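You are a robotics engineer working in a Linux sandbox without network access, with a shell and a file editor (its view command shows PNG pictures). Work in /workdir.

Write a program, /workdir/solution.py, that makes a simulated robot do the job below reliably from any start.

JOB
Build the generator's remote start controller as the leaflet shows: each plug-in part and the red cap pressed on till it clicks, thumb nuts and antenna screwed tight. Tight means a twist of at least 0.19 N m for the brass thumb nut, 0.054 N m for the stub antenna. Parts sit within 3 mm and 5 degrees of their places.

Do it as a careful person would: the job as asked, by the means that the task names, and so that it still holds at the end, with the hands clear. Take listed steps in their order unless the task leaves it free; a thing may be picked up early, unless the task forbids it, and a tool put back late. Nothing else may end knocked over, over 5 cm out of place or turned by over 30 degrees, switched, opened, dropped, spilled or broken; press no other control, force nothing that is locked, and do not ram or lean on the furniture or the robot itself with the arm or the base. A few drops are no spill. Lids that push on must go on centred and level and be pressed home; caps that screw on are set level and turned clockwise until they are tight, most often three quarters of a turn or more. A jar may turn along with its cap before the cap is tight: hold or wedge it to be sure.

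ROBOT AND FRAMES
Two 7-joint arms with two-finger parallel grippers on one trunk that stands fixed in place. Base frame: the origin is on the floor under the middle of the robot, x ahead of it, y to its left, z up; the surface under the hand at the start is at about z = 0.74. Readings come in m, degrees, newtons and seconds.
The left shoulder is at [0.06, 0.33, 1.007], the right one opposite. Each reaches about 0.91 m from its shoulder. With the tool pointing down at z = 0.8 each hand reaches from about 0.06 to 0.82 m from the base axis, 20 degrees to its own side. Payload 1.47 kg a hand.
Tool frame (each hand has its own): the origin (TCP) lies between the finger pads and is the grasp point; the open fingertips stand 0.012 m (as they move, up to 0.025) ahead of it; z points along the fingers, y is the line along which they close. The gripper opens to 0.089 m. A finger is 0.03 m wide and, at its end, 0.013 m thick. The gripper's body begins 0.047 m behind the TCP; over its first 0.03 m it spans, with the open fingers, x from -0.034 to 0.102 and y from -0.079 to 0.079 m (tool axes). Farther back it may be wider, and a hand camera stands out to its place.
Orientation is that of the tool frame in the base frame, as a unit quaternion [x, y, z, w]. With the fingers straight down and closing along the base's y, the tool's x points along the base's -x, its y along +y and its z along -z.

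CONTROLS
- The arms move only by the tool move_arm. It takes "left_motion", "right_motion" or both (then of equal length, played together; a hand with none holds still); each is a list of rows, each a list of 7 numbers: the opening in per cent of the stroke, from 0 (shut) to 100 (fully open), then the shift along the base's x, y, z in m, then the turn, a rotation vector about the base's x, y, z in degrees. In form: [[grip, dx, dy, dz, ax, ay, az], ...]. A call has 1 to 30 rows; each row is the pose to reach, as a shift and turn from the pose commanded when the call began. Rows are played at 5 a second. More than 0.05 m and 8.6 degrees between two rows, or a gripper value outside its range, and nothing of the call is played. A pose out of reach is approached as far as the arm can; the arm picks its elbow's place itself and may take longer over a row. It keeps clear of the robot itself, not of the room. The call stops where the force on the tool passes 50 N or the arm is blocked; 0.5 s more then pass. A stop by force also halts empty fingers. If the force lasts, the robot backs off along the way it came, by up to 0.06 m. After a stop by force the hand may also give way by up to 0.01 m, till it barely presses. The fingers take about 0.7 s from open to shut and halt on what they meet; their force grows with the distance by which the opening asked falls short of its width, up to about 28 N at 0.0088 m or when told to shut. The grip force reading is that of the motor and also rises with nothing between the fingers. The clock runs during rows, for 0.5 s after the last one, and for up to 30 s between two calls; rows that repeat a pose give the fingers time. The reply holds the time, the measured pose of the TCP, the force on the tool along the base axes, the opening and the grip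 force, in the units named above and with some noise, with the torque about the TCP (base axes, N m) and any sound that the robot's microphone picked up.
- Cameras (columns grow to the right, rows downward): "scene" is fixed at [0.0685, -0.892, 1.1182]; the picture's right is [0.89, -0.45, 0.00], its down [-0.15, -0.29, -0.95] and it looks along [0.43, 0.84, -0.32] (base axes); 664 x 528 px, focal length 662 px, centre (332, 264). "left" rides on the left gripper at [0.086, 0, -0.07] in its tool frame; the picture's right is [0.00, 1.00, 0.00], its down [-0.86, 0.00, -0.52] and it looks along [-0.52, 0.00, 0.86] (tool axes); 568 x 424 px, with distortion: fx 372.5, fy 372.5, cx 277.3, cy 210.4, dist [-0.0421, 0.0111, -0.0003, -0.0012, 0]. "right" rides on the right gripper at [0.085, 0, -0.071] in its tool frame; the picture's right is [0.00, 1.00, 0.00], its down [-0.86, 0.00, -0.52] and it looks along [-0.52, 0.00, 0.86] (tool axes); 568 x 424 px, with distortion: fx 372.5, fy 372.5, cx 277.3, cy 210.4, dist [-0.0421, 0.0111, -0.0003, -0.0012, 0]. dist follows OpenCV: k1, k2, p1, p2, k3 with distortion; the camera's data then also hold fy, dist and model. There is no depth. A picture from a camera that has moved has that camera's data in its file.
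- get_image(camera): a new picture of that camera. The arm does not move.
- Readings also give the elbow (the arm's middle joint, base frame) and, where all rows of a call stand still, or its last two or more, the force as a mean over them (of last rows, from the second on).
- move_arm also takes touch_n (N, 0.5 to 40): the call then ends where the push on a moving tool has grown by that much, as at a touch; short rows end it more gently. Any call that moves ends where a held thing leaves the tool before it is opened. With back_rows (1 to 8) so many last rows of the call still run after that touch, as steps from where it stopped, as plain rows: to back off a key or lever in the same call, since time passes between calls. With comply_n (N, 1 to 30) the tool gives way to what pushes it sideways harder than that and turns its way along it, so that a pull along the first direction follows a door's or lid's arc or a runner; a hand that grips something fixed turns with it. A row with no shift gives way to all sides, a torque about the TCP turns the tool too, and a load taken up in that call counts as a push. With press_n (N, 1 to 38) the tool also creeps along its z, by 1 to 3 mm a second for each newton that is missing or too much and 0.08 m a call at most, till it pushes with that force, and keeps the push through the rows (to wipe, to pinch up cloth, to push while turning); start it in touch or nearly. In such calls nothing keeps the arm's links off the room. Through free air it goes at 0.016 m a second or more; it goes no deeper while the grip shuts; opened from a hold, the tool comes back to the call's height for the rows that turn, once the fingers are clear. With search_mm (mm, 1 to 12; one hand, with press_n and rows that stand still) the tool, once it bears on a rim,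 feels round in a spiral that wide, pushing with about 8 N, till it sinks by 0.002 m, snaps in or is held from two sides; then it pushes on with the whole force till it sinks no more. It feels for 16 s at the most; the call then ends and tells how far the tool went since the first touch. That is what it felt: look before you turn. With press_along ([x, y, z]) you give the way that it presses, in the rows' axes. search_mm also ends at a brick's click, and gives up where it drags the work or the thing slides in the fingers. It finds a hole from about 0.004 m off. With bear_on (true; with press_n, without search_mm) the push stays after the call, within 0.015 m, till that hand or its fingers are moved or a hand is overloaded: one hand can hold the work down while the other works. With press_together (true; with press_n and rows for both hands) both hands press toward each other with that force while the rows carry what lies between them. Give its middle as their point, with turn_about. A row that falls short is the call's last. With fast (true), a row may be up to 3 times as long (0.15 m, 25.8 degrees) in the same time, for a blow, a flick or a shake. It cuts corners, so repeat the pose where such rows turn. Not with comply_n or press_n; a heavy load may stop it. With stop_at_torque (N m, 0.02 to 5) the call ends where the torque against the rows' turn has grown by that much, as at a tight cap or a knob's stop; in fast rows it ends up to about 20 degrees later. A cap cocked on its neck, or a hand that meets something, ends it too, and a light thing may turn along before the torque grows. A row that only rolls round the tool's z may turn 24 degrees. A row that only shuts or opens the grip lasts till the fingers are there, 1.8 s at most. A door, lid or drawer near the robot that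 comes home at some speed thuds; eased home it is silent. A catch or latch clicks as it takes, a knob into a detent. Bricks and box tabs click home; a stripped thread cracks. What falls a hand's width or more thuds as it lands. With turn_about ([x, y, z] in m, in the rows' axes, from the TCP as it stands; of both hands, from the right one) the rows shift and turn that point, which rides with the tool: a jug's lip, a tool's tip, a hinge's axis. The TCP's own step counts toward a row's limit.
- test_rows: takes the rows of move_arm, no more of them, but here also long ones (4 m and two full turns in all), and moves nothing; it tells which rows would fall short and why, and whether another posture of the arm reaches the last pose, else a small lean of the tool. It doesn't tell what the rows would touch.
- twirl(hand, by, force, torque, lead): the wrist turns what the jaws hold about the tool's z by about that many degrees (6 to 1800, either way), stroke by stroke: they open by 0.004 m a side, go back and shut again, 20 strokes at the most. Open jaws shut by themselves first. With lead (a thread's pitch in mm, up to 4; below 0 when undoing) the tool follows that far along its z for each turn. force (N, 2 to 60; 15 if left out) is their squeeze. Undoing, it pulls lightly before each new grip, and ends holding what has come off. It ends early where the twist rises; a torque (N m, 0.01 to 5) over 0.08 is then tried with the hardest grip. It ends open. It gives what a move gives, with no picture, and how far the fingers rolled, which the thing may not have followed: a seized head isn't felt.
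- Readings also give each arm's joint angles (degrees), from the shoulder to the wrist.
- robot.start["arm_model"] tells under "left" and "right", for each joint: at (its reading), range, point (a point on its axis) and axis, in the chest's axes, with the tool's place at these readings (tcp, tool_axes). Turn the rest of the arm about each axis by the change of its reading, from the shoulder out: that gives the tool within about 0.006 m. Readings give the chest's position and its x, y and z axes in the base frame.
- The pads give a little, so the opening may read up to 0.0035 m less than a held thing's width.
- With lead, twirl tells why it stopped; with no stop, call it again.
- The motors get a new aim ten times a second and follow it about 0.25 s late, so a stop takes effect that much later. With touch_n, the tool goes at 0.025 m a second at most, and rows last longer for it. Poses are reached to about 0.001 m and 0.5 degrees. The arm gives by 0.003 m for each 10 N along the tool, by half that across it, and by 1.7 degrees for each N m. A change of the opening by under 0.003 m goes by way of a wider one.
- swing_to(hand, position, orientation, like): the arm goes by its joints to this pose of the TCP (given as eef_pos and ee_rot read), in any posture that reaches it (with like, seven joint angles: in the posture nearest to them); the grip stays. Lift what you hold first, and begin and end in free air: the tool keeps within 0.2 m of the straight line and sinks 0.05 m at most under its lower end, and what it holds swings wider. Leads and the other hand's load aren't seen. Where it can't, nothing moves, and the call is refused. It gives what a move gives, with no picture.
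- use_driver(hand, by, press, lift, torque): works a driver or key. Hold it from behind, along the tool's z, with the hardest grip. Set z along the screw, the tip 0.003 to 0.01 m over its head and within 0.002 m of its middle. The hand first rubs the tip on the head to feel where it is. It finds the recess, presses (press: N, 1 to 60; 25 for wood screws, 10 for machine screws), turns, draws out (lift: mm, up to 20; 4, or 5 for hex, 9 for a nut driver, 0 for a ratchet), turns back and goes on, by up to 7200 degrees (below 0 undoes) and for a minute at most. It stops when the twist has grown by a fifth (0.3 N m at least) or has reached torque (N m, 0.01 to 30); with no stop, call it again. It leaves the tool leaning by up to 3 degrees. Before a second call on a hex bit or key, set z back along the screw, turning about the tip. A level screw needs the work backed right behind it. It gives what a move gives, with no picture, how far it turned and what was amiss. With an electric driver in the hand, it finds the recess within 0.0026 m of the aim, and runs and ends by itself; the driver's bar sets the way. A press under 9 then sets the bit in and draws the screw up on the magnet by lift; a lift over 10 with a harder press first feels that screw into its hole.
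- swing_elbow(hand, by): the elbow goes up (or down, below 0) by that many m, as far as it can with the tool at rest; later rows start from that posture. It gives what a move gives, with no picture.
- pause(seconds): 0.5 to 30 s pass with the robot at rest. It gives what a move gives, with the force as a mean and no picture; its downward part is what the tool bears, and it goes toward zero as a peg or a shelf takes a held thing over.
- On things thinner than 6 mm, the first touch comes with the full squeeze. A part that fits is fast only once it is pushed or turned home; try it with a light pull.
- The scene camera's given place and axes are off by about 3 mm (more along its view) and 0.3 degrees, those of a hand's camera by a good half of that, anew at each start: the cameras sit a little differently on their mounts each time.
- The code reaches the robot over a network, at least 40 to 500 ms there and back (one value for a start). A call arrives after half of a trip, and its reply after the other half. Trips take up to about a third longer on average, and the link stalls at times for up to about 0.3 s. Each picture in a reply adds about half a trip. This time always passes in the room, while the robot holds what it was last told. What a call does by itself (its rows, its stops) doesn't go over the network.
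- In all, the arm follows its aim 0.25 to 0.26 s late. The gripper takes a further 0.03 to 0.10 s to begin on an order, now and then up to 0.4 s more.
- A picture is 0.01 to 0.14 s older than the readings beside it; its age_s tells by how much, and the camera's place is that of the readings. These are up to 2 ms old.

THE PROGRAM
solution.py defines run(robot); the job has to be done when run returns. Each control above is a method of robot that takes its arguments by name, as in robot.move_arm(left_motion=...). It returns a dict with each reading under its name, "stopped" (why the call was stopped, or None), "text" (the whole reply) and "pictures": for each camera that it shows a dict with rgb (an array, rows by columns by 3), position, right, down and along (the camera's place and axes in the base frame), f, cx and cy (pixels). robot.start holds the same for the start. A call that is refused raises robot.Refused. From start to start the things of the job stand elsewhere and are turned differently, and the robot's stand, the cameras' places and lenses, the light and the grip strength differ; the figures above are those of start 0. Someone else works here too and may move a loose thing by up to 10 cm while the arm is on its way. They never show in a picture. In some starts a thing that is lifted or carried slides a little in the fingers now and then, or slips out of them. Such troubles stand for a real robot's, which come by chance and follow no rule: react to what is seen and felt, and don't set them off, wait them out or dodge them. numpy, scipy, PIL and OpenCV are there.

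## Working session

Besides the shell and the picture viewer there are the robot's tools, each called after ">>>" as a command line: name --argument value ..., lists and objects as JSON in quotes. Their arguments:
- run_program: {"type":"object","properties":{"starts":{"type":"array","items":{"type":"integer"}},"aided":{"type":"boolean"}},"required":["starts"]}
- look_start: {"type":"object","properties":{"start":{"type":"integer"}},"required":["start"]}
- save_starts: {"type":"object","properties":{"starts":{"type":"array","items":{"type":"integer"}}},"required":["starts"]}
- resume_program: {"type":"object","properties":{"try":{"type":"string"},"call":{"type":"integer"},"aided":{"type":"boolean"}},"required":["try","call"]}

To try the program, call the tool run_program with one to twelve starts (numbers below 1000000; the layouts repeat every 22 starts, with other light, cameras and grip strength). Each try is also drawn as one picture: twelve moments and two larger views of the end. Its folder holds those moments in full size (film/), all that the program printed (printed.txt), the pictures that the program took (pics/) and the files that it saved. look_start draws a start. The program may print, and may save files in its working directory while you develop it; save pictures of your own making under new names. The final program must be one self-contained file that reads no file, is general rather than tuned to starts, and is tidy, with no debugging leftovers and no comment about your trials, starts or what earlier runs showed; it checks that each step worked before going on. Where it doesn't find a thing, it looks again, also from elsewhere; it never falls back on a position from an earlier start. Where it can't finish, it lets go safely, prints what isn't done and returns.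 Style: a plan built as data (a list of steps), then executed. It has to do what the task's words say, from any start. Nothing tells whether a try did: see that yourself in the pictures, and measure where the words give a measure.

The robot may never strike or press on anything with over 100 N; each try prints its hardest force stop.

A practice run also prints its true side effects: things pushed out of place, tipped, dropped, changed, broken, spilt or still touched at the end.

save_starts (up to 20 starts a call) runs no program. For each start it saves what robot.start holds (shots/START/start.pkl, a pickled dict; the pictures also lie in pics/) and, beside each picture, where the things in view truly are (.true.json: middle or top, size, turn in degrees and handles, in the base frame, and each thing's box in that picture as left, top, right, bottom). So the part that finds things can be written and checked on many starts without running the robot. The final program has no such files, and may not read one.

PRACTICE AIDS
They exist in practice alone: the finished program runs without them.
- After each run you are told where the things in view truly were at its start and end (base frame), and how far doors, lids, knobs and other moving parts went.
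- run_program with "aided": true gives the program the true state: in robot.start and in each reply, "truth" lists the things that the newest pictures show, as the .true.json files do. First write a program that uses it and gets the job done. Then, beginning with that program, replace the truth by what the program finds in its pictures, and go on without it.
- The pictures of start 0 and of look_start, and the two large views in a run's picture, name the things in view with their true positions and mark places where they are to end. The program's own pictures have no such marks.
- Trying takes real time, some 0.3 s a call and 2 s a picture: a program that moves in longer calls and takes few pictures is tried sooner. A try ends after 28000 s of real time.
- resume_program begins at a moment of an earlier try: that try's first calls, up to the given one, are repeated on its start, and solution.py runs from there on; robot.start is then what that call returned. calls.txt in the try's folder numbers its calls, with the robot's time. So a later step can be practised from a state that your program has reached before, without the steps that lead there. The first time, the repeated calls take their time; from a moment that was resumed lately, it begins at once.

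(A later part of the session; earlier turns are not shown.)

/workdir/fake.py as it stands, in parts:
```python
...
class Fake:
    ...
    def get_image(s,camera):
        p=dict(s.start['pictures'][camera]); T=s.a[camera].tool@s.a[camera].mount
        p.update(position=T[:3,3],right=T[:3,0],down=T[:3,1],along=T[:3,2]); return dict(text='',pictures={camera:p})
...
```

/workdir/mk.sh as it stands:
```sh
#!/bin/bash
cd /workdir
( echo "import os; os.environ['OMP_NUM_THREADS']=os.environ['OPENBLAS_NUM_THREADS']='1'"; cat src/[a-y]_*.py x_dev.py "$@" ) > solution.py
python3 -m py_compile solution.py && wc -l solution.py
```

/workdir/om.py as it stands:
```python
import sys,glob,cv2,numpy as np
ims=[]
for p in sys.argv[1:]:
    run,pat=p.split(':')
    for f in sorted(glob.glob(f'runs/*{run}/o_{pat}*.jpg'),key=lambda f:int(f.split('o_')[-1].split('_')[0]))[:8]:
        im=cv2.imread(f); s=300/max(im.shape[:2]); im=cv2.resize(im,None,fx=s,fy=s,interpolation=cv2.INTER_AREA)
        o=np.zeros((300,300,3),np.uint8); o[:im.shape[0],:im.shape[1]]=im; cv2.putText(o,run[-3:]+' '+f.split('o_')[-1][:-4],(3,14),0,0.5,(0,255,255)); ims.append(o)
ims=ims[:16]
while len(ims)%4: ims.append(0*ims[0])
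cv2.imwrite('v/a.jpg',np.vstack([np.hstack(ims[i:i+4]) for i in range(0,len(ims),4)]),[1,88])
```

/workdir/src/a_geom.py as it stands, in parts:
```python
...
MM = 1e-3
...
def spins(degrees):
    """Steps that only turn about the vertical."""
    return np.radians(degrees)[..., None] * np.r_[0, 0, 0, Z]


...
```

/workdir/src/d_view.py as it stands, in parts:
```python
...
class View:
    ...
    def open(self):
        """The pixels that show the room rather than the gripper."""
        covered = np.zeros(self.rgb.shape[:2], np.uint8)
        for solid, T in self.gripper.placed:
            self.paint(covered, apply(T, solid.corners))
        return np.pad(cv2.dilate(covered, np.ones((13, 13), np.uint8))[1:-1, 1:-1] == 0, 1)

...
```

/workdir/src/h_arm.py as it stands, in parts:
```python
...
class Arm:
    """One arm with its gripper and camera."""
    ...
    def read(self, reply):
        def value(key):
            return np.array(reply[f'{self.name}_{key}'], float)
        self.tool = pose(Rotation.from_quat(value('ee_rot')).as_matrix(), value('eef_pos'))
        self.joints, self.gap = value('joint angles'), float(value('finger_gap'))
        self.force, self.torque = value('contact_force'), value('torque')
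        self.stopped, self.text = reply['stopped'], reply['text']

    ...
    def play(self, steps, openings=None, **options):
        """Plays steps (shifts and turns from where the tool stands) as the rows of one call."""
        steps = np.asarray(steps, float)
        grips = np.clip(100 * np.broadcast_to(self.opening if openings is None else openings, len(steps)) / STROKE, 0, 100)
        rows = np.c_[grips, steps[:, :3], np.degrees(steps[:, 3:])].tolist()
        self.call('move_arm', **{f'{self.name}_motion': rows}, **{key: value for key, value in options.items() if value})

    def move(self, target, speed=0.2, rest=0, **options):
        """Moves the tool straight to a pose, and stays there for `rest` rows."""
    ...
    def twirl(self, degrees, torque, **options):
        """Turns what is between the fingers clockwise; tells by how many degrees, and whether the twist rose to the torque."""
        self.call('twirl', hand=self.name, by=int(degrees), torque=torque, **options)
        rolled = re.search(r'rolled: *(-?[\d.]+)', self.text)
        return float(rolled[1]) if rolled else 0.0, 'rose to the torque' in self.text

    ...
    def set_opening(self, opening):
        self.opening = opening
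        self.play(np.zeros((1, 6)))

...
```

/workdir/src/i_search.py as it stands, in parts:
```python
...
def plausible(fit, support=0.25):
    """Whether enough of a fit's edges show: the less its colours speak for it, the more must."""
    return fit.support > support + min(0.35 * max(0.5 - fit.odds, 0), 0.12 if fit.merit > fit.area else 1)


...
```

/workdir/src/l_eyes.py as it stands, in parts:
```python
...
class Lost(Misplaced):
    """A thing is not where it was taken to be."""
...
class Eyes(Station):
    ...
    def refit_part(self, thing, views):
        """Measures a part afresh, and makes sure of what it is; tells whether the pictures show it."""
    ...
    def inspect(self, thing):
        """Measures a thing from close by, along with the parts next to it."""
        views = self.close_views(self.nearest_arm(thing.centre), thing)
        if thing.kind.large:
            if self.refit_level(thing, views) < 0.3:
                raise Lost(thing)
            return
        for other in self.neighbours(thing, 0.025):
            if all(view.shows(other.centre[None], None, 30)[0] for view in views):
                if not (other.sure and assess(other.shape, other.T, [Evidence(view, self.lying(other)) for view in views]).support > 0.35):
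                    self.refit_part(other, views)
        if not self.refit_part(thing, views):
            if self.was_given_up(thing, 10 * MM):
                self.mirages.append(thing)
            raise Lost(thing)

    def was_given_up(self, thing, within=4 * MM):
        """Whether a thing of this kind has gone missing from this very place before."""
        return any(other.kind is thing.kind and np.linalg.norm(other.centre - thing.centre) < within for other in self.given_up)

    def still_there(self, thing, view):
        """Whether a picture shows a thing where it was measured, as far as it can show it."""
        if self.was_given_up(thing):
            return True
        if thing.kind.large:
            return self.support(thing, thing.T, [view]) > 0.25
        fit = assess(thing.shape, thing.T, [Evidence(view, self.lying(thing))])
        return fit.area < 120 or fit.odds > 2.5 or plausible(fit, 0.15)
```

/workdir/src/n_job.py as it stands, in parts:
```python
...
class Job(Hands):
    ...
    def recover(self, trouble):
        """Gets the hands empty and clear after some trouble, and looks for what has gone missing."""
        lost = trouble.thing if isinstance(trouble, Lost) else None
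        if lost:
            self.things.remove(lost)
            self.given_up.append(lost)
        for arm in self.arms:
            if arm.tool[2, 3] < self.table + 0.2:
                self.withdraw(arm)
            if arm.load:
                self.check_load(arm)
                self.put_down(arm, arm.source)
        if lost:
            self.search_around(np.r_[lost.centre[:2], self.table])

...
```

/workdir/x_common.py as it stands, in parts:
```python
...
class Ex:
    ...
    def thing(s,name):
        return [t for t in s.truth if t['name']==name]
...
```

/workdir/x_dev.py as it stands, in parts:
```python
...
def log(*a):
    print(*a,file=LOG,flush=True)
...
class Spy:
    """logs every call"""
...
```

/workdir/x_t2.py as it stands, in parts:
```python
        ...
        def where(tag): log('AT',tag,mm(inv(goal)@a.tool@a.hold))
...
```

```bash
cd /workdir; cat src/i_search.py
```

```text
# ---------------------------------------------------------------- colours

# material: its lit colour, how much its brightness varies, how often it is shaded, how much white shine it shows
MATERIALS = {
    'table': ((112, 88, 69), 0.12, 0.15, 17), 'wood': ((174, 152, 123), 0.12, 0.15, 14), 'slot': ((78, 66, 51), 0.3, 0.1, 8),
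    'grey': ((132, 134, 143), 0.12, 0.4, 16), 'metal': ((131, 132, 136), 0.26, 0.45, 35), 'cream': ((160, 150, 136), 0.3, 0.9, 45),
    'black': ((20, 18, 17), 0.4, 1.0, 30), 'hole': ((45, 42, 40), 0.3, 0.5, 21), 'paper': ((165, 160, 150), 0.15, 0.4, 14),
    'pcb': ((38, 89, 58), 0.12, 0.9, 34), 'brass': ((112, 81, 21), 0.3, 0.25, 20), 'yellow': ((180, 148, 18), 0.16, 0.4, 45),
    'green': ((50, 138, 72), 0.13, 0.7, 35), 'red': ((190, 40, 34), 0.12, 0.85, 40), 'blue': ((45, 85, 167), 0.13, 0.7, 35),
    'orange': ((167, 73, 16), 0.17, 0.85, 33),
}
MATERIAL_INDEX = {name: i for i, name in enumerate([*MATERIALS, 'any'])} | {'print': len(MATERIALS)}
LEVELS = 48
CELL = 4 * MM
GRID = np.stack(np.meshgrid(np.arange(0.1, 1.2, CELL), np.arange(-0.8, 0.8, CELL), [0], indexing='ij'), -1)[:, :, 0]


def colour_bins(rgb):
    levels = (np.sqrt(np.clip(rgb, 0, 255) / 256) * LEVELS).astype(np.int32)
    return levels @ np.array([LEVELS ** 2, LEVELS, 1], np.int32)


def colour_density(bins, blur):
    counts = np.bincount(bins.ravel(), minlength=LEVELS ** 3).reshape([LEVELS] * 3)
    return ndimage.gaussian_filter((counts / bins.size).astype(np.float32), blur).ravel()


def material_colours(colour, spread, shade, shine, count):
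    """Colours that a material shows: lit or shaded, with some white shine, and blurred into the table at its edges."""
    rng = np.random.default_rng(0)
    light = np.exp(spread * rng.normal(size=(count, 1)) + 0.04 * rng.normal(size=(count, 3)))
    light *= np.where(rng.random((count, 1)) < shade, rng.uniform(0.25, 1, (count, 1)), 1)
    rgb = light * colour + shine * rng.exponential(size=(count, 1))
    table = np.multiply(MATERIALS['table'][0], rng.uniform(0.4, 1.1, (count, 1)))
    return rgb + np.maximum(rng.uniform(-2.5, 0.4, (count, 1)), 0) * (table - rgb) + rng.normal(0, 1.5, (count, 3))


def material_densities(balance):
    """How likely each colour is on each material, for a camera with the given colour gains."""
    tables = [colour_density(colour_bins(material_colours(*look, 150000) * balance), 0.6) for look in MATERIALS.values()]
    return np.log(np.array(tables + [0 * tables[0]], np.float32) + 1e-7)


def learn_colours(camera, views):
    """Sets what a camera expects of each material and of the room at large."""
    bins = np.concatenate([view.bins[::2, ::2][view.open[::2, ::2]] for view in views])
    camera.materials = material_densities(camera.balance)
    camera.room = np.logaddexp(camera.materials[MATERIAL_INDEX['table']] - 0.5, np.log(colour_density(bins, 3) + 3e-6)).astype(np.float32)


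def balance_colours(camera, thing, views):
    """Takes a camera's colour gains from the grey and wooden tops of a thing."""
    skin, gains = thing.shape.skin, []
    for view, material in itertools.product(views, ('grey', 'wood')):
        points = apply(thing.T, skin.points[(skin.materials == material) & (unit(skin.areas)[:, 2] > 0.9)])
        rgb = sample(view.rgb, view.project(points[view.shows(points)])[None])[0].astype(float)
        gains.append(np.log(np.where(rgb.max(1, keepdims=True) < 252, rgb + 0.5, np.nan) / MATERIALS[material][0]))
    gains = np.vstack(gains)
    brightness = np.nan_to_num(gains.mean(1), nan=1)
    camera.balance = np.exp(np.median(brightness) + np.nanmedian(gains - brightness[:, None], 0))


class Evidence:
    """Tells how much better a thing at some pose would explain a picture than the known things do."""

    def __init__(self, view, known=(), in_hand=False):
        self.view, self.to_camera, self.fields = view, inv(view.place), {}
        placed = [(solid, thing.T) for thing in known for solid in thing.shape.solids if solid.material in MATERIALS] + view.gripper.placed
        self.depths = np.where(view.open | in_hand, view.depths([pair for pair in placed if not pair[0].flat]) + 1.5 * MM, 0).ravel()
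        explained, covered = view.camera.room[view.bins], {}
        for solid, T in placed:
            view.paint(covered.setdefault(solid.material, np.zeros_like(view.bins, np.uint8)), apply(T, solid.corners))
        for material, mask in covered.items():
            mask = cv2.dilate(mask, np.ones((5, 5), np.uint8)) > 0
            explained[mask] = np.maximum(explained[mask], view.camera.materials[MATERIAL_INDEX[material], view.bins[mask]])
        self.explained = explained.ravel()

    def find(self, local):
        """Where points in the camera's frame are in the picture, the numbers of those pixels, and whether they show."""
        uv = self.view.pixels(local)
        u, v = (np.clip(uv[..., k] + 0.5, 0, size - 1).astype(np.int32) for k, size in enumerate(self.view.size))
        pixel = v * self.view.size[0] + u
        return uv, pixel, local[..., 2] < self.depths[pixel]

    def odds(self, local, materials):
        """The log odds for materials at points in the camera's frame, and whether the picture shows them."""
        _, pixel, shown = self.find(local)
        camera, bins = self.view.camera, self.view.bins.ravel()[pixel]
        likelihood = camera.materials[materials, bins]
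        odds = np.maximum(likelihood - self.explained[pixel], np.minimum(likelihood - camera.room[bins], 0))
        return np.clip(odds, -2.5, 5), shown & (materials != MATERIAL_INDEX['any'])

    def seen_from(self, shape, poses):
        """The poses in the camera's frame, and along which of the SIGHTS each is seen."""
        local = (self.to_camera @ poses).astype(np.float32)
        return local, np.argmin(np.einsum('nji,nj->ni', local[:, :3, :3], apply(local, shape.middle)) @ SIGHTS.T, 1)

    def colours(self, shape, poses):
        """For each pose: the log odds summed over the area that shows (mm2), and that area."""
        looks, (local, sight) = shape.looks, self.seen_from(shape, poses)
        odds, shown = self.odds(apply(local, looks.points[sight]), looks.materials[sight])
        areas = looks.areas[sight] * shown
        return np.stack([np.sum(areas * odds, 1), areas.sum(1)])

    def edges(self, shape, poses, blur):
        """For each pose: the length (mm) of its edges that the picture confirms within `blur` pixels, and that it should show."""
        if blur not in self.fields:
            self.fields[blur] = cv2.GaussianBlur(self.view.edge_field(), None, blur) * (2.5 * blur)
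        lines, (local, sight) = shape.lines, self.seen_from(shape, poses)
        points, spans = apply(local, lines.points[sight]), lines.spans[sight] @ local[:, :3, :3].transpose(0, 2, 1)
        uv, _, shown = self.find(points)
        x, y = (spans[..., k] * points[..., 2] - points[..., k] * spans[..., 2] for k in (0, 1))
        field = sample(self.fields[blur], uv)
        found = np.clip((field[..., 0] * (y * y - x * x) - field[..., 1] * 2 * x * y) / (x * x + y * y + 1e-20), -0.3, 1)
        lengths = lines.lengths[sight] * shown
        return np.stack([np.sum(lengths * found, 1), lengths.sum(1)])


def colour_merit(evidence, shape, poses):
    return sum(e.colours(shape, poses)[0] for e in evidence)


def full_merit(evidence, shape, poses, blur):
    """How well each pose explains the pictures, by colours and by edges."""
    found, total = sum(e.edges(shape, poses, blur) for e in evidence)
    return colour_merit(evidence, shape, poses) + 14 * (found - 0.25 * total)


def sightings(evidence, material, heights, searched, size, count):
    """The places over the GRID's `searched` cells, at one of some heights, that show a material in patches of a size."""
    points = np.array([GRID + np.asarray(height)[..., None] * Z for height in heights])
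    wider, merits = ndimage.binary_dilation(searched, iterations=14), np.zeros(points.shape[:3], np.float32)
    for layer, merit in zip(points, merits):
        total = seen = 0
        for e in evidence:
            odds, shown = e.odds(apply(e.to_camera, layer[wider]).astype(np.float32), MATERIAL_INDEX[material])
            total, seen = total + np.maximum(odds, 0) * shown, seen + shown
        merit[wider] = total / (seen + 0.7)
        merit[:] = cv2.GaussianBlur(merit, None, size / CELL / 3) - 0.8 * cv2.GaussianBlur(merit, None, size / CELL)
    reach = 2 * round(size / CELL / 2) + 1
    peaks = np.flatnonzero((merits == ndimage.maximum_filter(merits, (2 * len(points), reach, reach))) & (merits > 0.08) & searched)
    return points.reshape(-1, 3)[peaks[np.argsort(-merits.ravel()[peaks])[:count]]]


def distinct(kind, poses, scores, count, apart):
    """The best poses that differ from each other by a share of the thing's size."""
    shape, order, kept = kind.shape, np.argsort(-scores), []
    marks = shape.middle + shape.radius * np.array([Z, -Z] if kind.round else [X, -X, Z])
    places = apply(poses[order], marks)
    alive = np.ones(len(order), bool)
    while alive.any() and len(kept) < count:
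        kept.append(order[alive.argmax()])
        for twin in poses[kept[-1]] @ kind.symmetries[:1 if kind.round else None]:
            alive &= np.linalg.norm(places - apply(twin, marks), axis=2).max(1) > apart * shape.radius
    return poses[kept]


def climb(shape, poses, rate, spread, settle=lambda poses: poses, rounds=8, tries=16, axes=np.eye(3)):
    """Improves each pose by random steps along and about some axes, which get smaller."""
    rng = np.random.default_rng(0)
    centre = shift(*shape.middle)
    for size in np.geomspace(1, 0.15, rounds):
        steps = rng.normal(size=(len(poses), tries, 6)) * spread * size @ np.kron(np.eye(2), axes.T)
        steps[:, 0] = 0
        trials = settle((nudge((poses @ centre)[:, None], steps) @ inv(centre)).reshape(-1, 4, 4))
        scores = rate(trials).reshape(len(poses), tries)
        poses = trials[scores.argmax(1) + tries * np.arange(len(poses))]
    return poses, scores.max(1)


def assess(shape, T, evidence):
    """How well a pose explains the pictures: in all, by colours, and by the share of its edges that show."""
    odds, area = sum(e.colours(shape, T[None]) for e in evidence)[:, 0]
    found, total = sum(e.edges(shape, T[None], 1) for e in evidence)[:, 0]
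    return SimpleNamespace(T=T, merit=full_merit(evidence, shape, T[None], 1)[0], odds=odds / (area + 100), area=area, support=found / (total + 10))


def plausible(fit, support=0.25):
    """Whether enough of a fit's edges show: the less its colours speak for it, the more must."""
    return fit.support > support + min(0.35 * max(0.5 - fit.odds, 0), 0.12 if fit.merit > fit.area else 1)


def overhead(views, height):
    """The pictures laid flat on the GRID at a height and blended, and which cells they show."""
    total = weight = 0
    for view in views:
        uv = view.project(GRID + height * Z)
        shown = sample(view.open.astype(np.float32), uv)[..., None] / np.sum((GRID + height * Z - view.eye) ** 2, 2, keepdims=True) ** 2
        total, weight = total + shown * sample(cv2.blur(view.rgb, (3, 3)), uv) / view.camera.balance, weight + shown
    return (total / np.maximum(weight, 1e-6)).astype(np.float32), weight[..., 0] > 0


def top_view(kind, yaw):
    """How a large thing looks at its level, in the GRID's cells, and where its origin lies in that."""
    solids = [s for s in kind.shape.solids if s.material in MATERIALS and s.corners[:, 2].min() < kind.level + 0.02]
    outlines = [apply(turn(Z, yaw), s.corners)[:, :2] / CELL for s in solids]
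    low, high = np.floor(np.vstack(outlines).min(0)) - 4, np.ceil(np.vstack(outlines).max(0)) + 4
    picture = np.full((*(3 * (high - low)).astype(int), 3), MATERIALS['table'][0], np.float32)
    for solid, outline in sorted(zip(solids, outlines), key=lambda pair: pair[0].corners[:, 2].max()):
        cv2.fillConvexPoly(picture, cv2.convexHull((3 * (outline - low)[:, ::-1] + 1.5).astype(np.int32)), MATERIALS[solid.material][0])
    return cv2.resize(picture, None, fx=1 / 3, fy=1 / 3, interpolation=cv2.INTER_AREA), -low * CELL


def outline_matches(kind, views, table, searched):
    """Rough poses at which the GRID's `searched` cells look like a large thing from above."""
    mosaic, shown = overhead(views, table + kind.level)
    mosaic[~(shown & searched)] = MATERIALS['table'][0]
    poses, scores = [], []
    for yaw in range(0, 360, 5) if kind is BOARD else range(-130, -49, 4):
        picture, origin = top_view(kind, yaw)
        picture -= picture.mean((0, 1))
        match = np.maximum(cv2.matchTemplate(mosaic, picture, cv2.TM_CCORR), 0) / np.sum(picture ** 2)
        mean, square = (cv2.blur(image, picture.shape[1::-1], anchor=(0, 0))[:len(match), :match.shape[1]] for image in (mosaic, mosaic ** 2))
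        merit = match * np.minimum(match, 0.5) / np.sqrt((square - mean ** 2).sum(2) + 10) * picture.std()
        cell = np.unravel_index(merit.argmax(), merit.shape)
        poses.append(pose(rot(Z, yaw), GRID[cell] + np.r_[origin, table]))
        scores.append(merit.max())
    return distinct(kind, np.array(poses), np.array(scores), 4, 0.05)


def locate_large(kind, evidence, table, searched):
    """The level pose of a large thing that fits the pictures best, and the share of its edges that are seen there."""
    def rate(trials):
        return colour_merit(evidence, kind.shape, trials)

    views = [e.view for e in evidence]
    if kind is COVER:
        points = sightings(evidence, kind.key, [table + kind.key_point[2]], searched, 0.04, 4)
        poses = np.array([shift(*point) @ turn(Z, yaw) @ shift(*-kind.key_point) for point in points for yaw in range(0, 360, 6)])
        if not len(poses):
            return None, 0
        poses = distinct(kind, poses, rate(poses), 4, 0.3)
    else:
        poses = outline_matches(kind, views, table, searched)
    climbed = climb(kind.shape, poses, rate, np.r_[12 * MM, 12 * MM, 0, 0, 0, 0.08], rounds=10)
    poses = [*distinct(kind, *climbed, 2, 0.05), *poses]
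    views = sorted(views, key=lambda view: -view.shows(apply(poses[0], kind.shape.edges.points[::10])).sum())[:4]
    for reaches, kept in (((20, 14, 8, 4) if kind is LEAFLET else (8, 6, 4), 2), ((3, 3, 2), 1)):
        poses = [fit_edges(kind.shape, T, views, reaches, sigma=LEVEL) for T in poses]
        supports = [found / (total + 100) for found, total in (edge_support(kind.shape, T, views) for T in poses)]
        poses = [poses[k] for k in np.argsort(supports)[::-1][:kept]]
    return poses[0], max(supports)


def firm_ground(table, things):
    """The terrain without the loose parts, and with the holes in the tray and in the sockets."""
    terrain = Terrain(table, [thing for thing in things if thing.fitted or thing.kind.large and thing.kind is not LEAFLET])
    for thing in things:
        if thing.kind in (TRAY, BOARD):
            terrain.hollow([apply(thing.T, s.corners) for s in thing.shape.solids if s.material in ('slot', 'hole')], 11 * MM)
    return terrain


def locate_part(kind, point, evidence, terrain, others, thorough=True):
    """The best pose of a small part near a point: at rest on the terrain, or else leaning on it or on the `others`."""
    shape, views = kind.shape, [e.view for e in evidence]
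    feet = np.vstack([shape.corners, shape.edges.points[::8]])

    def settle(poses, floating=False):
        points, middles = apply(poses, feet), apply(poses, shape.middle)[:, None]
        sink = (terrain.height(points - 1.5 * MM * unit(points - middles)) - points[..., 2]).max(1)
        poses[:, 2, 3] += np.maximum(sink - 2 * MM, 0) if floating else sink
        return poses

    def placed(orientations, points):
        return np.array([shift(*point) @ T @ shift(*-kind.key_point) for T in orientations for point in points])

    def search(poses, count, spread, floating):
        scores = full_merit(evidence, shape, settle(poses, floating), 3)
        for blur, size, kept, apart in ((3, 1, count, 0.4), (1, 0.3, count // 2, 0.15)):
            poses, scores = climb(shape, distinct(kind, poses, scores, kept, apart), lambda trials: full_merit(evidence, shape, trials, blur),
                                  size * spread, lambda trials: settle(trials, floating), 10 if floating else 6)
        poses = [*distinct(kind, poses, scores, 3, 0.1)]
        poses += [fit_edges(shape, T, views, (2, 2, 2), others, NEAR if floating else RESTING) for T in poses]
        return max((assess(shape, T, evidence) for T in poses), key=lambda fit: fit.merit)

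    yaws = [turn(Z, yaw) for yaw in range(0, 360, 15)]
    resting = [yaw @ rest for rest in kind.rests for yaw in (yaws[:1] if kind.round and abs(rest[2, 2]) > 0.99 else yaws)]
    offsets = [0 * X] + [radius * MM * heading(a) for radius, count in ((5, 6), (10, 10))[:1 + thorough] for a in np.arange(count) * 360 / count]
    at_rest = search(placed(resting, point + offsets), 24 if thorough else 10, np.r_[3 * MM, 3 * MM, 0, 0, 0, 0.15], False)
    if not thorough:
        return at_rest
    any_way, leaning = [pose(R) for R in Rotation.random(2000, 0).as_matrix()], at_rest
    for _ in range(2):
        poses = np.vstack([placed(any_way, [apply(leaning.T, kind.key_point)]), [leaning.T]])
        leaning = search(poses, 24, np.r_[[2.5 * MM] * 3, [0.15] * 3], True)
    props = others.depth(apply(leaning.T, feet)) > -3 * MM
    doubt = 0.25 if props.any() else 0.7
    return leaning if leaning.merit - doubt * leaning.area > at_rest.merit else at_rest


def locate_held(shape, T, evidence, closing, upward):
    """The pose of a thing between the fingers: near T, unless it has clearly slid down or turned.

    `upward` is the way that was up when it was taken. Its place is well known that way, and badly seen along the line of sight."""
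    def frame(z):
        x = unit(np.cross(closing, z))
        return np.array([x, closing, np.cross(x, closing)]).T

    def doubt(poses):
        aside, _, up = ((apply(poses, shape.middle) - middle) @ frame(Z) / MM).T
        return shape.radius / 0.018 * (10 * aside ** 2 + np.maximum(-15 * up, 75 * up) + 6 * angle_between(poses, T))

    middle = apply(T, shape.middle)
    poses = np.array([shift(*-drop * frame(Z)[:, 2]) @ T for drop in np.linspace(0, 0.01, 24)])
    for blur, size, kept in ((3, 3, 24), (3, 1.5, 12), (1, 0.7, 6)):
        poses, scores = climb(shape, poses[:kept], lambda trials: full_merit([evidence], shape, trials, blur) - doubt(trials),
                              size * np.array([MM, 0.15 * MM, MM, 0.002, 0.04, 0.002]), axes=frame(Z))
        poses = poses[np.argsort(-scores)]
    sigma, axes = (1 * MM, 0.5 * MM, 0.12 * MM, 0.01, 0.03, 0.01), frame(upward + unit(evidence.view.eye - middle))
    fits = [assess(shape, fit_edges(shape, start, [evidence.view], reaches, None, sigma, axes=axes), [evidence])
            for start, reaches in ((T, (5, 4, 3, 2, 2)), (poses[0], (2, 2, 2)))]
    return max(fits, key=lambda fit: fit.merit - 4 * doubt(fit.T))


def temper(shape, T, fit, evidence):
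    """A pose on the way from T to a fit: the nearer the fit, the better that shows than a plain slide down from T."""
    slid = np.array([shift(z=-drop * MM) @ T for drop in np.arange(0, 6.1, 0.5)])
    plain = assess(shape, slid[full_merit([evidence], shape, slid, 1).argmax()], [evidence])
    shares = np.clip(0.2 + 1.6 * (fit.support - plain.support), [0.2, 0.2, 0.55, 0.2, 0.2, 0.2], 0.9)
    centre = shift(*shape.middle)
    return nudge(T @ centre, shares * step_between(T @ centre, fit.T @ centre)) @ inv(centre)


def locate_seated(shape, seat, evidence):
    """The pose of a part on or above its seat: square to it, unless a pose near that shows clearly better."""
    poses = np.array([shift(z=rise * MM) @ seat for rise in np.arange(-1, 18, 0.5)])
    poses = poses[np.argsort(-full_merit(evidence, shape, poses, 2))[:12]]
    square = assess(shape, poses[0], evidence)
    for blur, size in ((2, 1), (1, 0.4)):
        poses, scores = climb(shape, poses, lambda trials: full_merit(evidence, shape, trials, blur), size * np.r_[[1.5 * MM] * 3, [0.04] * 3])
    askew = assess(shape, poses[scores.argmax()], evidence)
    return askew if askew.support > square.support + 0.15 else square


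def evidence_for(point, evidence, others, count=4):
    """The pictures that show a point best: from close by and from different sides."""
    left, chosen = [e for e in evidence if e.view.shows(point[None], others, 20)[0]], []
    while left and len(chosen) < count:
        def cost(e):
            alike = sum(max(0, unit(e.view.eye - point) @ unit(c.view.eye - point) - 0.8) for c in chosen)
            return np.linalg.norm(e.view.eye - point) + alike
        chosen.append(left.pop(np.argmin([cost(e) for e in left])))
    return chosen


def hull_near(point, things, reach=0.07):
    """The opaque solids of the things around a point."""
    def near(solid, T):
        corners = apply(T, solid.corners)
        return np.all(corners.min(0) < point + reach) and np.all(corners.max(0) > point - (reach, reach, 0.02))
    return Hull([(solid, thing.T) for thing in things for solid in thing.shape.opaque if near(solid, thing.T)])


def best_guesses(guesses, wanted, known, support):
    """The things of the wanted kinds that the best of some fits stand for, no two in one place."""
    found, missing = [], list(wanted)
    for kind, fit in sorted(guesses, key=lambda guess: -guess[1].merit * guess[1].support):
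        thing = Thing(kind, fit.T)
        others = found + [other for other in known if not other.kind.large]
        if kind in missing and plausible(fit, support) and all(np.linalg.norm(thing.centre - other.centre) > 0.014 for other in others):
            found.append(thing)
            missing.remove(kind)
    return found


def find_parts(wanted, views, table, known, searched):
    """Looks in the GRID's `searched` cells for small parts of the wanted kinds; returns those it finds."""
    evidence, found = [Evidence(view, known) for view in views], []
    terrain = firm_ground(table, known)
    ground = ndimage.minimum_filter(terrain.height(GRID), 3)
    for key in dict.fromkeys(kind.key for kind in wanted):
        kinds, guesses = [kind for kind in wanted if kind.key == key], []
        for point in sightings(evidence, key, [ground + rise * MM for rise in (7, 17, 27)], searched, 0.025, len(kinds) + 6):
            others = hull_near(point, known + found)
            near = evidence_for(point, evidence, others) or evidence_for(point + 0.015 * Z, evidence, others)
            for thorough in (False, True) if near else ():
                fits = [(kind, locate_part(kind, point, near, terrain, others, thorough)) for kind in dict.fromkeys(kinds)]
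                guesses += fits
                if any(plausible(fit, 0.45) for _, fit in fits) or all(fit.odds < 0.3 for _, fit in fits):
                    break
            if ANTENNA not in kinds and len(best_guesses(guesses, kinds, known + found, 0.38)) == len(kinds):
                break
        found += best_guesses(guesses, kinds, known + found, 0.28)
    return found
```

```bash
cd /workdir; cat > x_nut.py <<'E'
@guarded
def run(robot):
    spy=Spy(robot); arm=Arm(spy,'left'); arm.opening=0.0302
    def pic(tag):
        r=spy.get_image(camera='left'); cv2.imwrite(f'o_{spy.n}_{tag}.jpg',cv2.resize(r['pictures']['left']['rgb'][150:424,130:430,::-1],None,fx=1.5,fy=1.5)[::-1,::-1])
        log('TRUE',[(t['centre'],t['tilt'],t['yaw']) for t in r['truth'] if 'nut' in t['name']])
    pic('a')
    tool=arm.tool.copy(); width=0.025
    arm.set_opening(width-5*MM); pic('b')
    arm.set_opening(width+4.5*MM); arm.move(tool); arm.twirl(20,0.2,force=24); pic('c')
    span=20
    rolls = np.linspace(0, -span, 2); angles = np.r_[rolls, rolls[-1], rolls[::-1]]
    openings = width + np.where(np.arange(len(angles)) <= len(rolls), -4 * MM, 4.5 * MM)
    for k in range(10):
        arm.opening=openings[-1]; arm.move(tool)
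        n=1 if k<4 else 6
        arm.play(spins(np.tile(angles, n)), np.tile(openings, n), stop_at_torque=0.1); pic(f'd{k}')
E
./mk.sh x_nut.py
python3 - <<'E'
import re
p='src/l_eyes.py'; s=open(p).read()
s=s.replace("return fit.area < 120 or fit.odds > 2.5 or plausible(fit, 0.15)","return fit.area < 120 or fit.odds > 2.5 or fit.support > 0.23 or plausible(fit, 0.15)")
s=s.replace("""        if not self.refit_part(thing, views):
            if self.was_given_up(thing, 10 * MM):
                self.mirages.append(thing)
            raise Lost(thing)
""","""        if not self.refit_part(thing, views):
            raise Lost(thing)
""")
s=s.replace("""    def was_given_up(self""","""    def give_up(self, thing):
        \"\"\"Forgets a thing; what is given up twice in one place is taken to be something else that looks like it.\"\"\"
        if not thing.kind.large and self.was_given_up(thing, 10 * MM):
            self.mirages.append(thing)
        self.things.remove(thing)
        self.given_up.append(thing)

    def was_given_up(self""")
open(p,'w').write(s)
p='src/n_job.py'; s=open(p).read()
s=s.replace("""            self.things.remove(lost)
            self.given_up.append(lost)
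""","""            self.give_up(lost)
""")
open(p,'w').write(s)
E
cat src/e_kinds.py src/f_terrain.py
```

```text
2793 solution.py

# ---------------------------------------------------------------- kinds of things

class Kind:
    """A kind of thing.

    key: the material it is spotted by; folds: in how many turns about z it looks the same; level: the height at
    which a large thing is sought; handle: the solid to hold it by, with the fingers above `floor`; side_tilt: the tilt
    at which a top-heavy part is let go, so as to stay on its side."""

    def __init__(self, name, shape, key, folds=1, count=1, level=0, handle=None, floor=-1e3, side_tilt=None):
        self.name, self.shape, self.key, self.count = name, shape, key, count
        self.level, self.handle, self.floor, self.side_tilt = level * MM, handle, floor * MM, side_tilt
        self.large, self.round = shape.radius > 0.06, folds > 2
        self.symmetries = np.array([turn(Z, 360 * k / folds) for k in range(folds)])

    def key_point(self):
        """The middle of what shows of the key material."""
        skin = self.shape.skin
        weights = (skin.materials == self.key) * (np.maximum(skin.areas[:, 2], 0) if self.large else np.linalg.norm(skin.areas, axis=1))
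        return weights @ skin.points / weights.sum()

    def handle_points(self):
        solids = self.shape.bulk if self.handle is None else [self.shape.solids[self.handle]]
        shape = Shape(solids, 4)
        return np.vstack([shape.corners, shape.edges.points[::2], shape.skin.points])

    def weight_point(self):
        return np.average([s.corners.mean(0) for s in self.shape.bulk], 0, [ConvexHull(s.corners).volume for s in self.shape.bulk])

    def footing(self, down):
        """How far inside its points of support it has its weight when it lies with `down` downward."""
        points = (self.shape.corners - self.weight_point) @ align(down, -Z).T
        feet = points[points[:, 2] < points[:, 2].min() + 0.1 * MM, :2]
        return (feet @ np.array([heading(a)[:2] for a in range(0, 360, 5)]).T).max(0).min()

    def stands(self):
        return bool(self.footing(-Z) > 3 * MM)

    def rests(self):
        """The orientations in which it stays put on a level surface, the upright one first."""
        downs = ConvexHull(self.shape.corners).equations[:, :3]
        footings, kept = [self.footing(down) for down in downs], []
        for down, footing in sorted(zip(downs, footings), key=lambda pair: -pair[1]):
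            down = np.round(down) if np.abs(down).max() > 0.9997 else down
            down = np.array([np.hypot(*down[:2]), 0, down[2]]) if self.round else down
            if footing > 0.3 * MM and all((self.symmetries[:, :3, :3] @ known @ down).max() < 0.98 for known in kept):
                kept.append(down)
        return np.array([pose(align(down, -Z)) for down in sorted(kept, key=lambda down: down[2])])


BASE = Kind('base', base_shape(), 'grey', level=15)
TRAY = Kind('tray', tray_shape(), 'wood', level=18)
PEG_BOARD = Kind('peg board', peg_board_shape(), 'wood', level=16)
LEAFLET = Kind('leaflet', leaflet_shape(), 'paper')
BOARD = Kind('circuit board', board_shape(), 'pcb', level=9, handle=1, floor=SOCKET_TOP + 1.5)
COVER = Kind('clear cover', cover_shape(), 'yellow', handle=1, floor=COVER_TOP + 2)
FUSES = {c: Kind(f'{c} blade fuse', fuse_shape(c), c, folds=2) for c in FUSE_X}
BLOCKS = {c: Kind(f'{c} terminal block', block_shape(c), c) for c in BLOCK_X}
MODULES = {c: Kind(f'{c} {use} module', module_shape(c), c) for c, use in (('blue', 'wireless'), ('red', 'timer'))}
RELAY = Kind('cube relay', relay_shape(), 'black', folds=2, count=4)
NUT = Kind('brass thumb nut', nut_shape(), 'brass', folds=24, count=4)
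CAP = Kind('red mushroom cap', cap_shape(), 'red', folds=24, side_tilt=77)
ANTENNA = Kind('stub antenna', antenna_shape(), 'black', folds=24, handle=2, floor=30)
PARTS = [*FUSES.values(), *BLOCKS.values(), *MODULES.values(), RELAY, NUT, CAP, ANTENNA]

# ---------------------------------------------------------------- what stands on the table

class Thing:
    """A thing of some kind at a pose."""

    def __init__(self, kind, T):
        self.kind, self.name, self.shape, self.T = kind, kind.name, kind.shape, T
        self.fitted = self.sure = False
        self.stays, self.slides, self.bumps = [], 0, 0
        self.raised = None

    @property
    def centre(self):
        return apply(self.T, self.shape.middle)

    @property
    def laid_out(self):
        """Whether it lies on the free spot where it was last put."""
        return bool(self.stays) and np.linalg.norm(self.centre - self.stays[-1]) < 0.03

    def become(self, kind):
        """Turns out to be of another kind, in the same place."""
        self.__init__(kind, self.T @ shift(*(self.shape.middle - kind.shape.middle)))

    def relief(self):
        """The thing's top over the terrain's grid: its first cell and the heights."""
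        if self.raised is None or self.raised[0] is not self.T:
            corners = Terrain.cells(apply(self.T, self.shape.corners))
            first = corners.min(0)
            tops = np.zeros(corners.max(0) - first + 1)
            for solid in self.shape.bulk:
                cells = Terrain.cells(apply(self.T, solid.corners))
                (i0, j0), (i1, j1) = cells.min(0), cells.max(0) + 1
                x, y = Terrain.ORIGIN[0] + MM * np.arange(i0, i1)[:, None], Terrain.ORIGIN[1] + MM * np.arange(j0, j1)
                normals = solid.normals @ self.T[:3, :3].T
                top, bottom = np.inf, -np.inf
                for n, offset in zip(normals, solid.offsets + normals @ self.T[:3, 3]):
                    z = (offset + 0.3 * MM * np.hypot(n[0], n[1]) - n[0] * x - n[1] * y) / (n[2] if abs(n[2]) > 1e-6 else 1e-6)
                    top, bottom = (np.minimum(top, z), bottom) if n[2] >= -1e-6 else (top, np.maximum(bottom, z))
                part = tops[i0 - first[0]:i1 - first[0], j0 - first[1]:j1 - first[1]]
                np.maximum(part, np.where(top >= bottom, top, 0), out=part)
            self.raised = self.T, first, np.round(tops / Terrain.UNIT).astype(np.int16)
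        return self.raised[1:]


class Terrain:
    """The height of the table and the things on it, on a 1 mm grid, widened by several radii."""
    ORIGIN, SIZE, UNIT = np.array([0.0, -0.85]), np.array([1200, 1700]), 0.1 * MM
    RADII = (1, 2, 3, 5, 8, 14, 22)

    def __init__(self, table, things):
        self.table, self.heights = table, np.full(self.SIZE, round(table / self.UNIT), np.int16)
        for thing in things:
            (i, j), tops = thing.relief()
            part = self.heights[i:i + tops.shape[0], j:j + tops.shape[1]]
            np.maximum(part, tops, out=part)

    def hollow(self, outlines, depth):
        """Sinks holes with some outlines, which lie on one level, where nothing covers them."""
        holes = np.zeros(self.SIZE, np.uint8)
        for outline in outlines:
            cv2.fillConvexPoly(holes, cv2.convexHull(self.cells(outline)[:, ::-1].astype(np.int32)), 1)
        bare = np.abs(self.heights - round(outlines[0][0, 2] / self.UNIT)) < MM / self.UNIT
        self.heights[bare & (cv2.dilate(holes, np.ones((5, 5), np.uint8)) > 0)] -= round(depth / self.UNIT)

    def layers(self):
        heights, layers = self.heights, {0: self.heights}
        for radius in range(1, self.RADII[-1] + 1):
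            heights = cv2.dilate(heights, cv2.getStructuringElement(cv2.MORPH_CROSS if radius % 2 else cv2.MORPH_RECT, (3, 3)))
            if radius in self.RADII:
                layers[radius] = heights
        return layers

    @classmethod
    def cells(cls, points):
        return np.clip(((points[..., :2] - cls.ORIGIN) / MM + 0.5).astype(int), 0, cls.SIZE - 1)

    def height(self, points, radius=0):
        cells = self.cells(points)
        return (self.layers[radius] if radius else self.heights)[cells[..., 0], cells[..., 1]] * self.UNIT

    def room(self, points, steep=1.0, radii=(0, 5, 8, 14, 22)):
        """The clearance of each set of points (sets x points x 3). Room below them counts `steep` times."""
        cells = self.cells(points) @ (self.SIZE[1], 1)
        room = np.full(points.shape[:-2], -np.inf)
        for radius in radii:
            above = (points[..., 2] - self.layers[radius].ravel()[cells] * self.UNIT).min(-1)
            room = np.maximum(room, np.minimum(radius * MM, steep * above))
        return room


class BareFloor(Terrain):
    """The plane z = 0."""
    SIZE = np.array([1, 1])


FLOOR = BareFloor(0.0, [])
```

>>> resume_program --try "030_start184" --call 251 --aided true

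```text
start 184: the program ran to its end; ended at 631 s after 0 calls; force stops 0; side effects: none; picture: runs/031_start184/film.png
truly, at the start (base frame, m): circuit board middle [0.456, 0.31, 0.755], turned -96.0 degrees; clear cover middle [0.707, -0.043, 0.785], turned -94.0 degrees; cube relay middle [0.6, -0.506, 0.76], turned -28.0 degrees; cube relay middle [0.415, -0.204, 0.772], turned -148.0 degrees; cube relay middle [0.534, -0.552, 0.76], turned 141.0 degrees; cube relay middle [0.462, -0.178, 0.772], turned 85.0 degrees; yellow blade fuse middle [0.7, -0.253, 0.744], turned 145.0 degrees; green blade fuse middle [0.366, -0.266, 0.744], turned -82.0 degrees; red blade fuse middle [0.756, -0.351, 0.744], turned 58.0 degrees; blue blade fuse middle [0.672, -0.427, 0.744], turned -83.0 degrees; green terminal block middle [0.383, -0.317, 0.753], turned 17.0 degrees; orange terminal block middle [0.66, -0.363, 0.753], turned 122.0 degrees; blue wireless module middle [0.48, -0.24, 0.754], turned 92.0 degrees; red timer module middle [0.478, -0.529, 0.75], turned 63.0 degrees; stub antenna middle [0.705, 0.361, 0.8], turned -87.0 degrees; red mushroom cap middle [0.541, 0.105, 0.764], turned -179.0 degrees
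truly, at the end (base frame, m): circuit board middle [0.494, -0.049, 0.783], turned -90.0 degrees; clear cover middle [0.707, -0.043, 0.785], turned -94.0 degrees; cube relay middle [0.6, -0.506, 0.76], turned -28.0 degrees; cube relay middle [0.415, -0.204, 0.772], turned -148.0 degrees; cube relay middle [0.534, -0.552, 0.76], turned 141.0 degrees; cube relay middle [0.719, -0.541, 0.76], turned 80.0 degrees; yellow blade fuse middle [0.7, -0.253, 0.744], turned 145.0 degrees; green blade fuse middle [0.366, -0.266, 0.744], turned -82.0 degrees; red blade fuse middle [0.756, -0.351, 0.744], turned 58.0 degrees; blue blade fuse middle [0.672, -0.427, 0.744], turned -83.0 degrees; green terminal block middle [0.383, -0.317, 0.753], turned 17.0 degrees; orange terminal block middle [0.66, -0.363, 0.753], turned 122.0 degrees; blue wireless module middle [0.48, -0.24, 0.754], turned 92.0 degrees; red timer module middle [0.478, -0.529, 0.75], turned 63.0 degrees; stub antenna middle [0.705, 0.361, 0.8], turned -87.0 degrees; red mushroom cap middle [0.541, 0.105, 0.764], turned -179.0 degrees
Traceback (most recent call last):
  File "solution.py", line 2774, in run
    try: f(robot)
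         ~^^^^^^^
  File "solution.py", line 2779, in run
    spy=Spy(robot); arm=Arm(spy,'left'); arm.opening=0.0302
                        ~~~^^^^^^^^^^^^
  File "solution.py", line 938, in __init__
    self.first_view = self.view(start)
                      ~~~~~~~~~^^^^^^^
  File "solution.py", line 1027, in view
    return View(reply['pictures'][self.name], self.camera, Hull([(solid, self.tool) for solid in gripper]))
                ~~~~~~~~~~~~~~~~~^^^^^^^^^^^
KeyError: 'left'
```

```bash
cd /workdir; sed -i "s/spy=Spy(robot); arm=Arm(spy,'left'); arm.opening=0.0302/spy=Spy(robot); now=spy.start; spy.start=pickle.load(open('\/workdir\/states\/184_s0.pkl','rb'))['start']; arm=Arm(spy,'left'); arm.read(now); arm.opening=0.0302/" x_nut.py; ./mk.sh x_nut.py
```

```text
2797 solution.py
```

>>> resume_program --try "030_start184" --call 251 --aided true

```text
start 184: the program ran to its end; ended at 733 s after 37 calls; force stops 0; side effects: none; picture: runs/032_start184/film.png
truly, at the start (base frame, m): circuit board middle [0.456, 0.31, 0.755], turned -96.0 degrees; clear cover middle [0.707, -0.043, 0.785], turned -94.0 degrees; cube relay middle [0.6, -0.506, 0.76], turned -28.0 degrees; cube relay middle [0.415, -0.204, 0.772], turned -148.0 degrees; cube relay middle [0.534, -0.552, 0.76], turned 141.0 degrees; cube relay middle [0.462, -0.178, 0.772], turned 85.0 degrees; yellow blade fuse middle [0.7, -0.253, 0.744], turned 145.0 degrees; green blade fuse middle [0.366, -0.266, 0.744], turned -82.0 degrees; red blade fuse middle [0.756, -0.351, 0.744], turned 58.0 degrees; blue blade fuse middle [0.672, -0.427, 0.744], turned -83.0 degrees; green terminal block middle [0.383, -0.317, 0.753], turned 17.0 degrees; orange terminal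 block middle [0.66, -0.363, 0.753], turned 122.0 degrees; blue wireless module middle [0.48, -0.24, 0.754], turned 92.0 degrees; red timer module middle [0.478, -0.529, 0.75], turned 63.0 degrees; stub antenna middle [0.705, 0.361, 0.8], turned -87.0 degrees; red mushroom cap middle [0.541, 0.105, 0.764], turned -179.0 degrees
truly, at the end (base frame, m): circuit board middle [0.494, -0.05, 0.783], turned -90.0 degrees; clear cover middle [0.707, -0.043, 0.785], turned -94.0 degrees; cube relay middle [0.6, -0.506, 0.76], turned -28.0 degrees; cube relay middle [0.415, -0.204, 0.772], turned -148.0 degrees; cube relay middle [0.534, -0.552, 0.76], turned 141.0 degrees; cube relay middle [0.719, -0.541, 0.76], turned 80.0 degrees; yellow blade fuse middle [0.7, -0.253, 0.744], turned 145.0 degrees; green blade fuse middle [0.366, -0.266, 0.744], turned -82.0 degrees; red blade fuse middle [0.756, -0.351, 0.744], turned 58.0 degrees; blue blade fuse middle [0.672, -0.427, 0.744], turned -83.0 degrees; green terminal block middle [0.383, -0.317, 0.753], turned 17.0 degrees; orange terminal block middle [0.66, -0.363, 0.753], turned 122.0 degrees; blue wireless module middle [0.48, -0.24, 0.754], turned 92.0 degrees; red timer module middle [0.478, -0.529, 0.75], turned 63.0 degrees; stub antenna middle [0.705, 0.361, 0.8], turned -87.0 degrees; red mushroom cap middle [0.541, 0.105, 0.764], turned -179.0 degrees
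```

```bash
cd /workdir; grep -E "TRUE|twirl" runs/032_start184/log.txt | cut -c1-200; sed -i 's/\[:8\]:/[:16]:/' om.py; python3 om.py '032_start184:'
```

```text
TRUE []
TRUE []
6 twirl l 641.1 {'by': 20, 'torque': 0.2, 'force': 24} p [495.3, 38.1, 799.3] F [-0.2, -0.8, 0.5] T [0.0, -0.04, 0.0] g 12.2 0.1 fingers rolled: 20.0 strokes: 1
TRUE []
TRUE []
TRUE []
TRUE []
TRUE []
TRUE []
TRUE []
TRUE []
TRUE []
TRUE []
TRUE []
```

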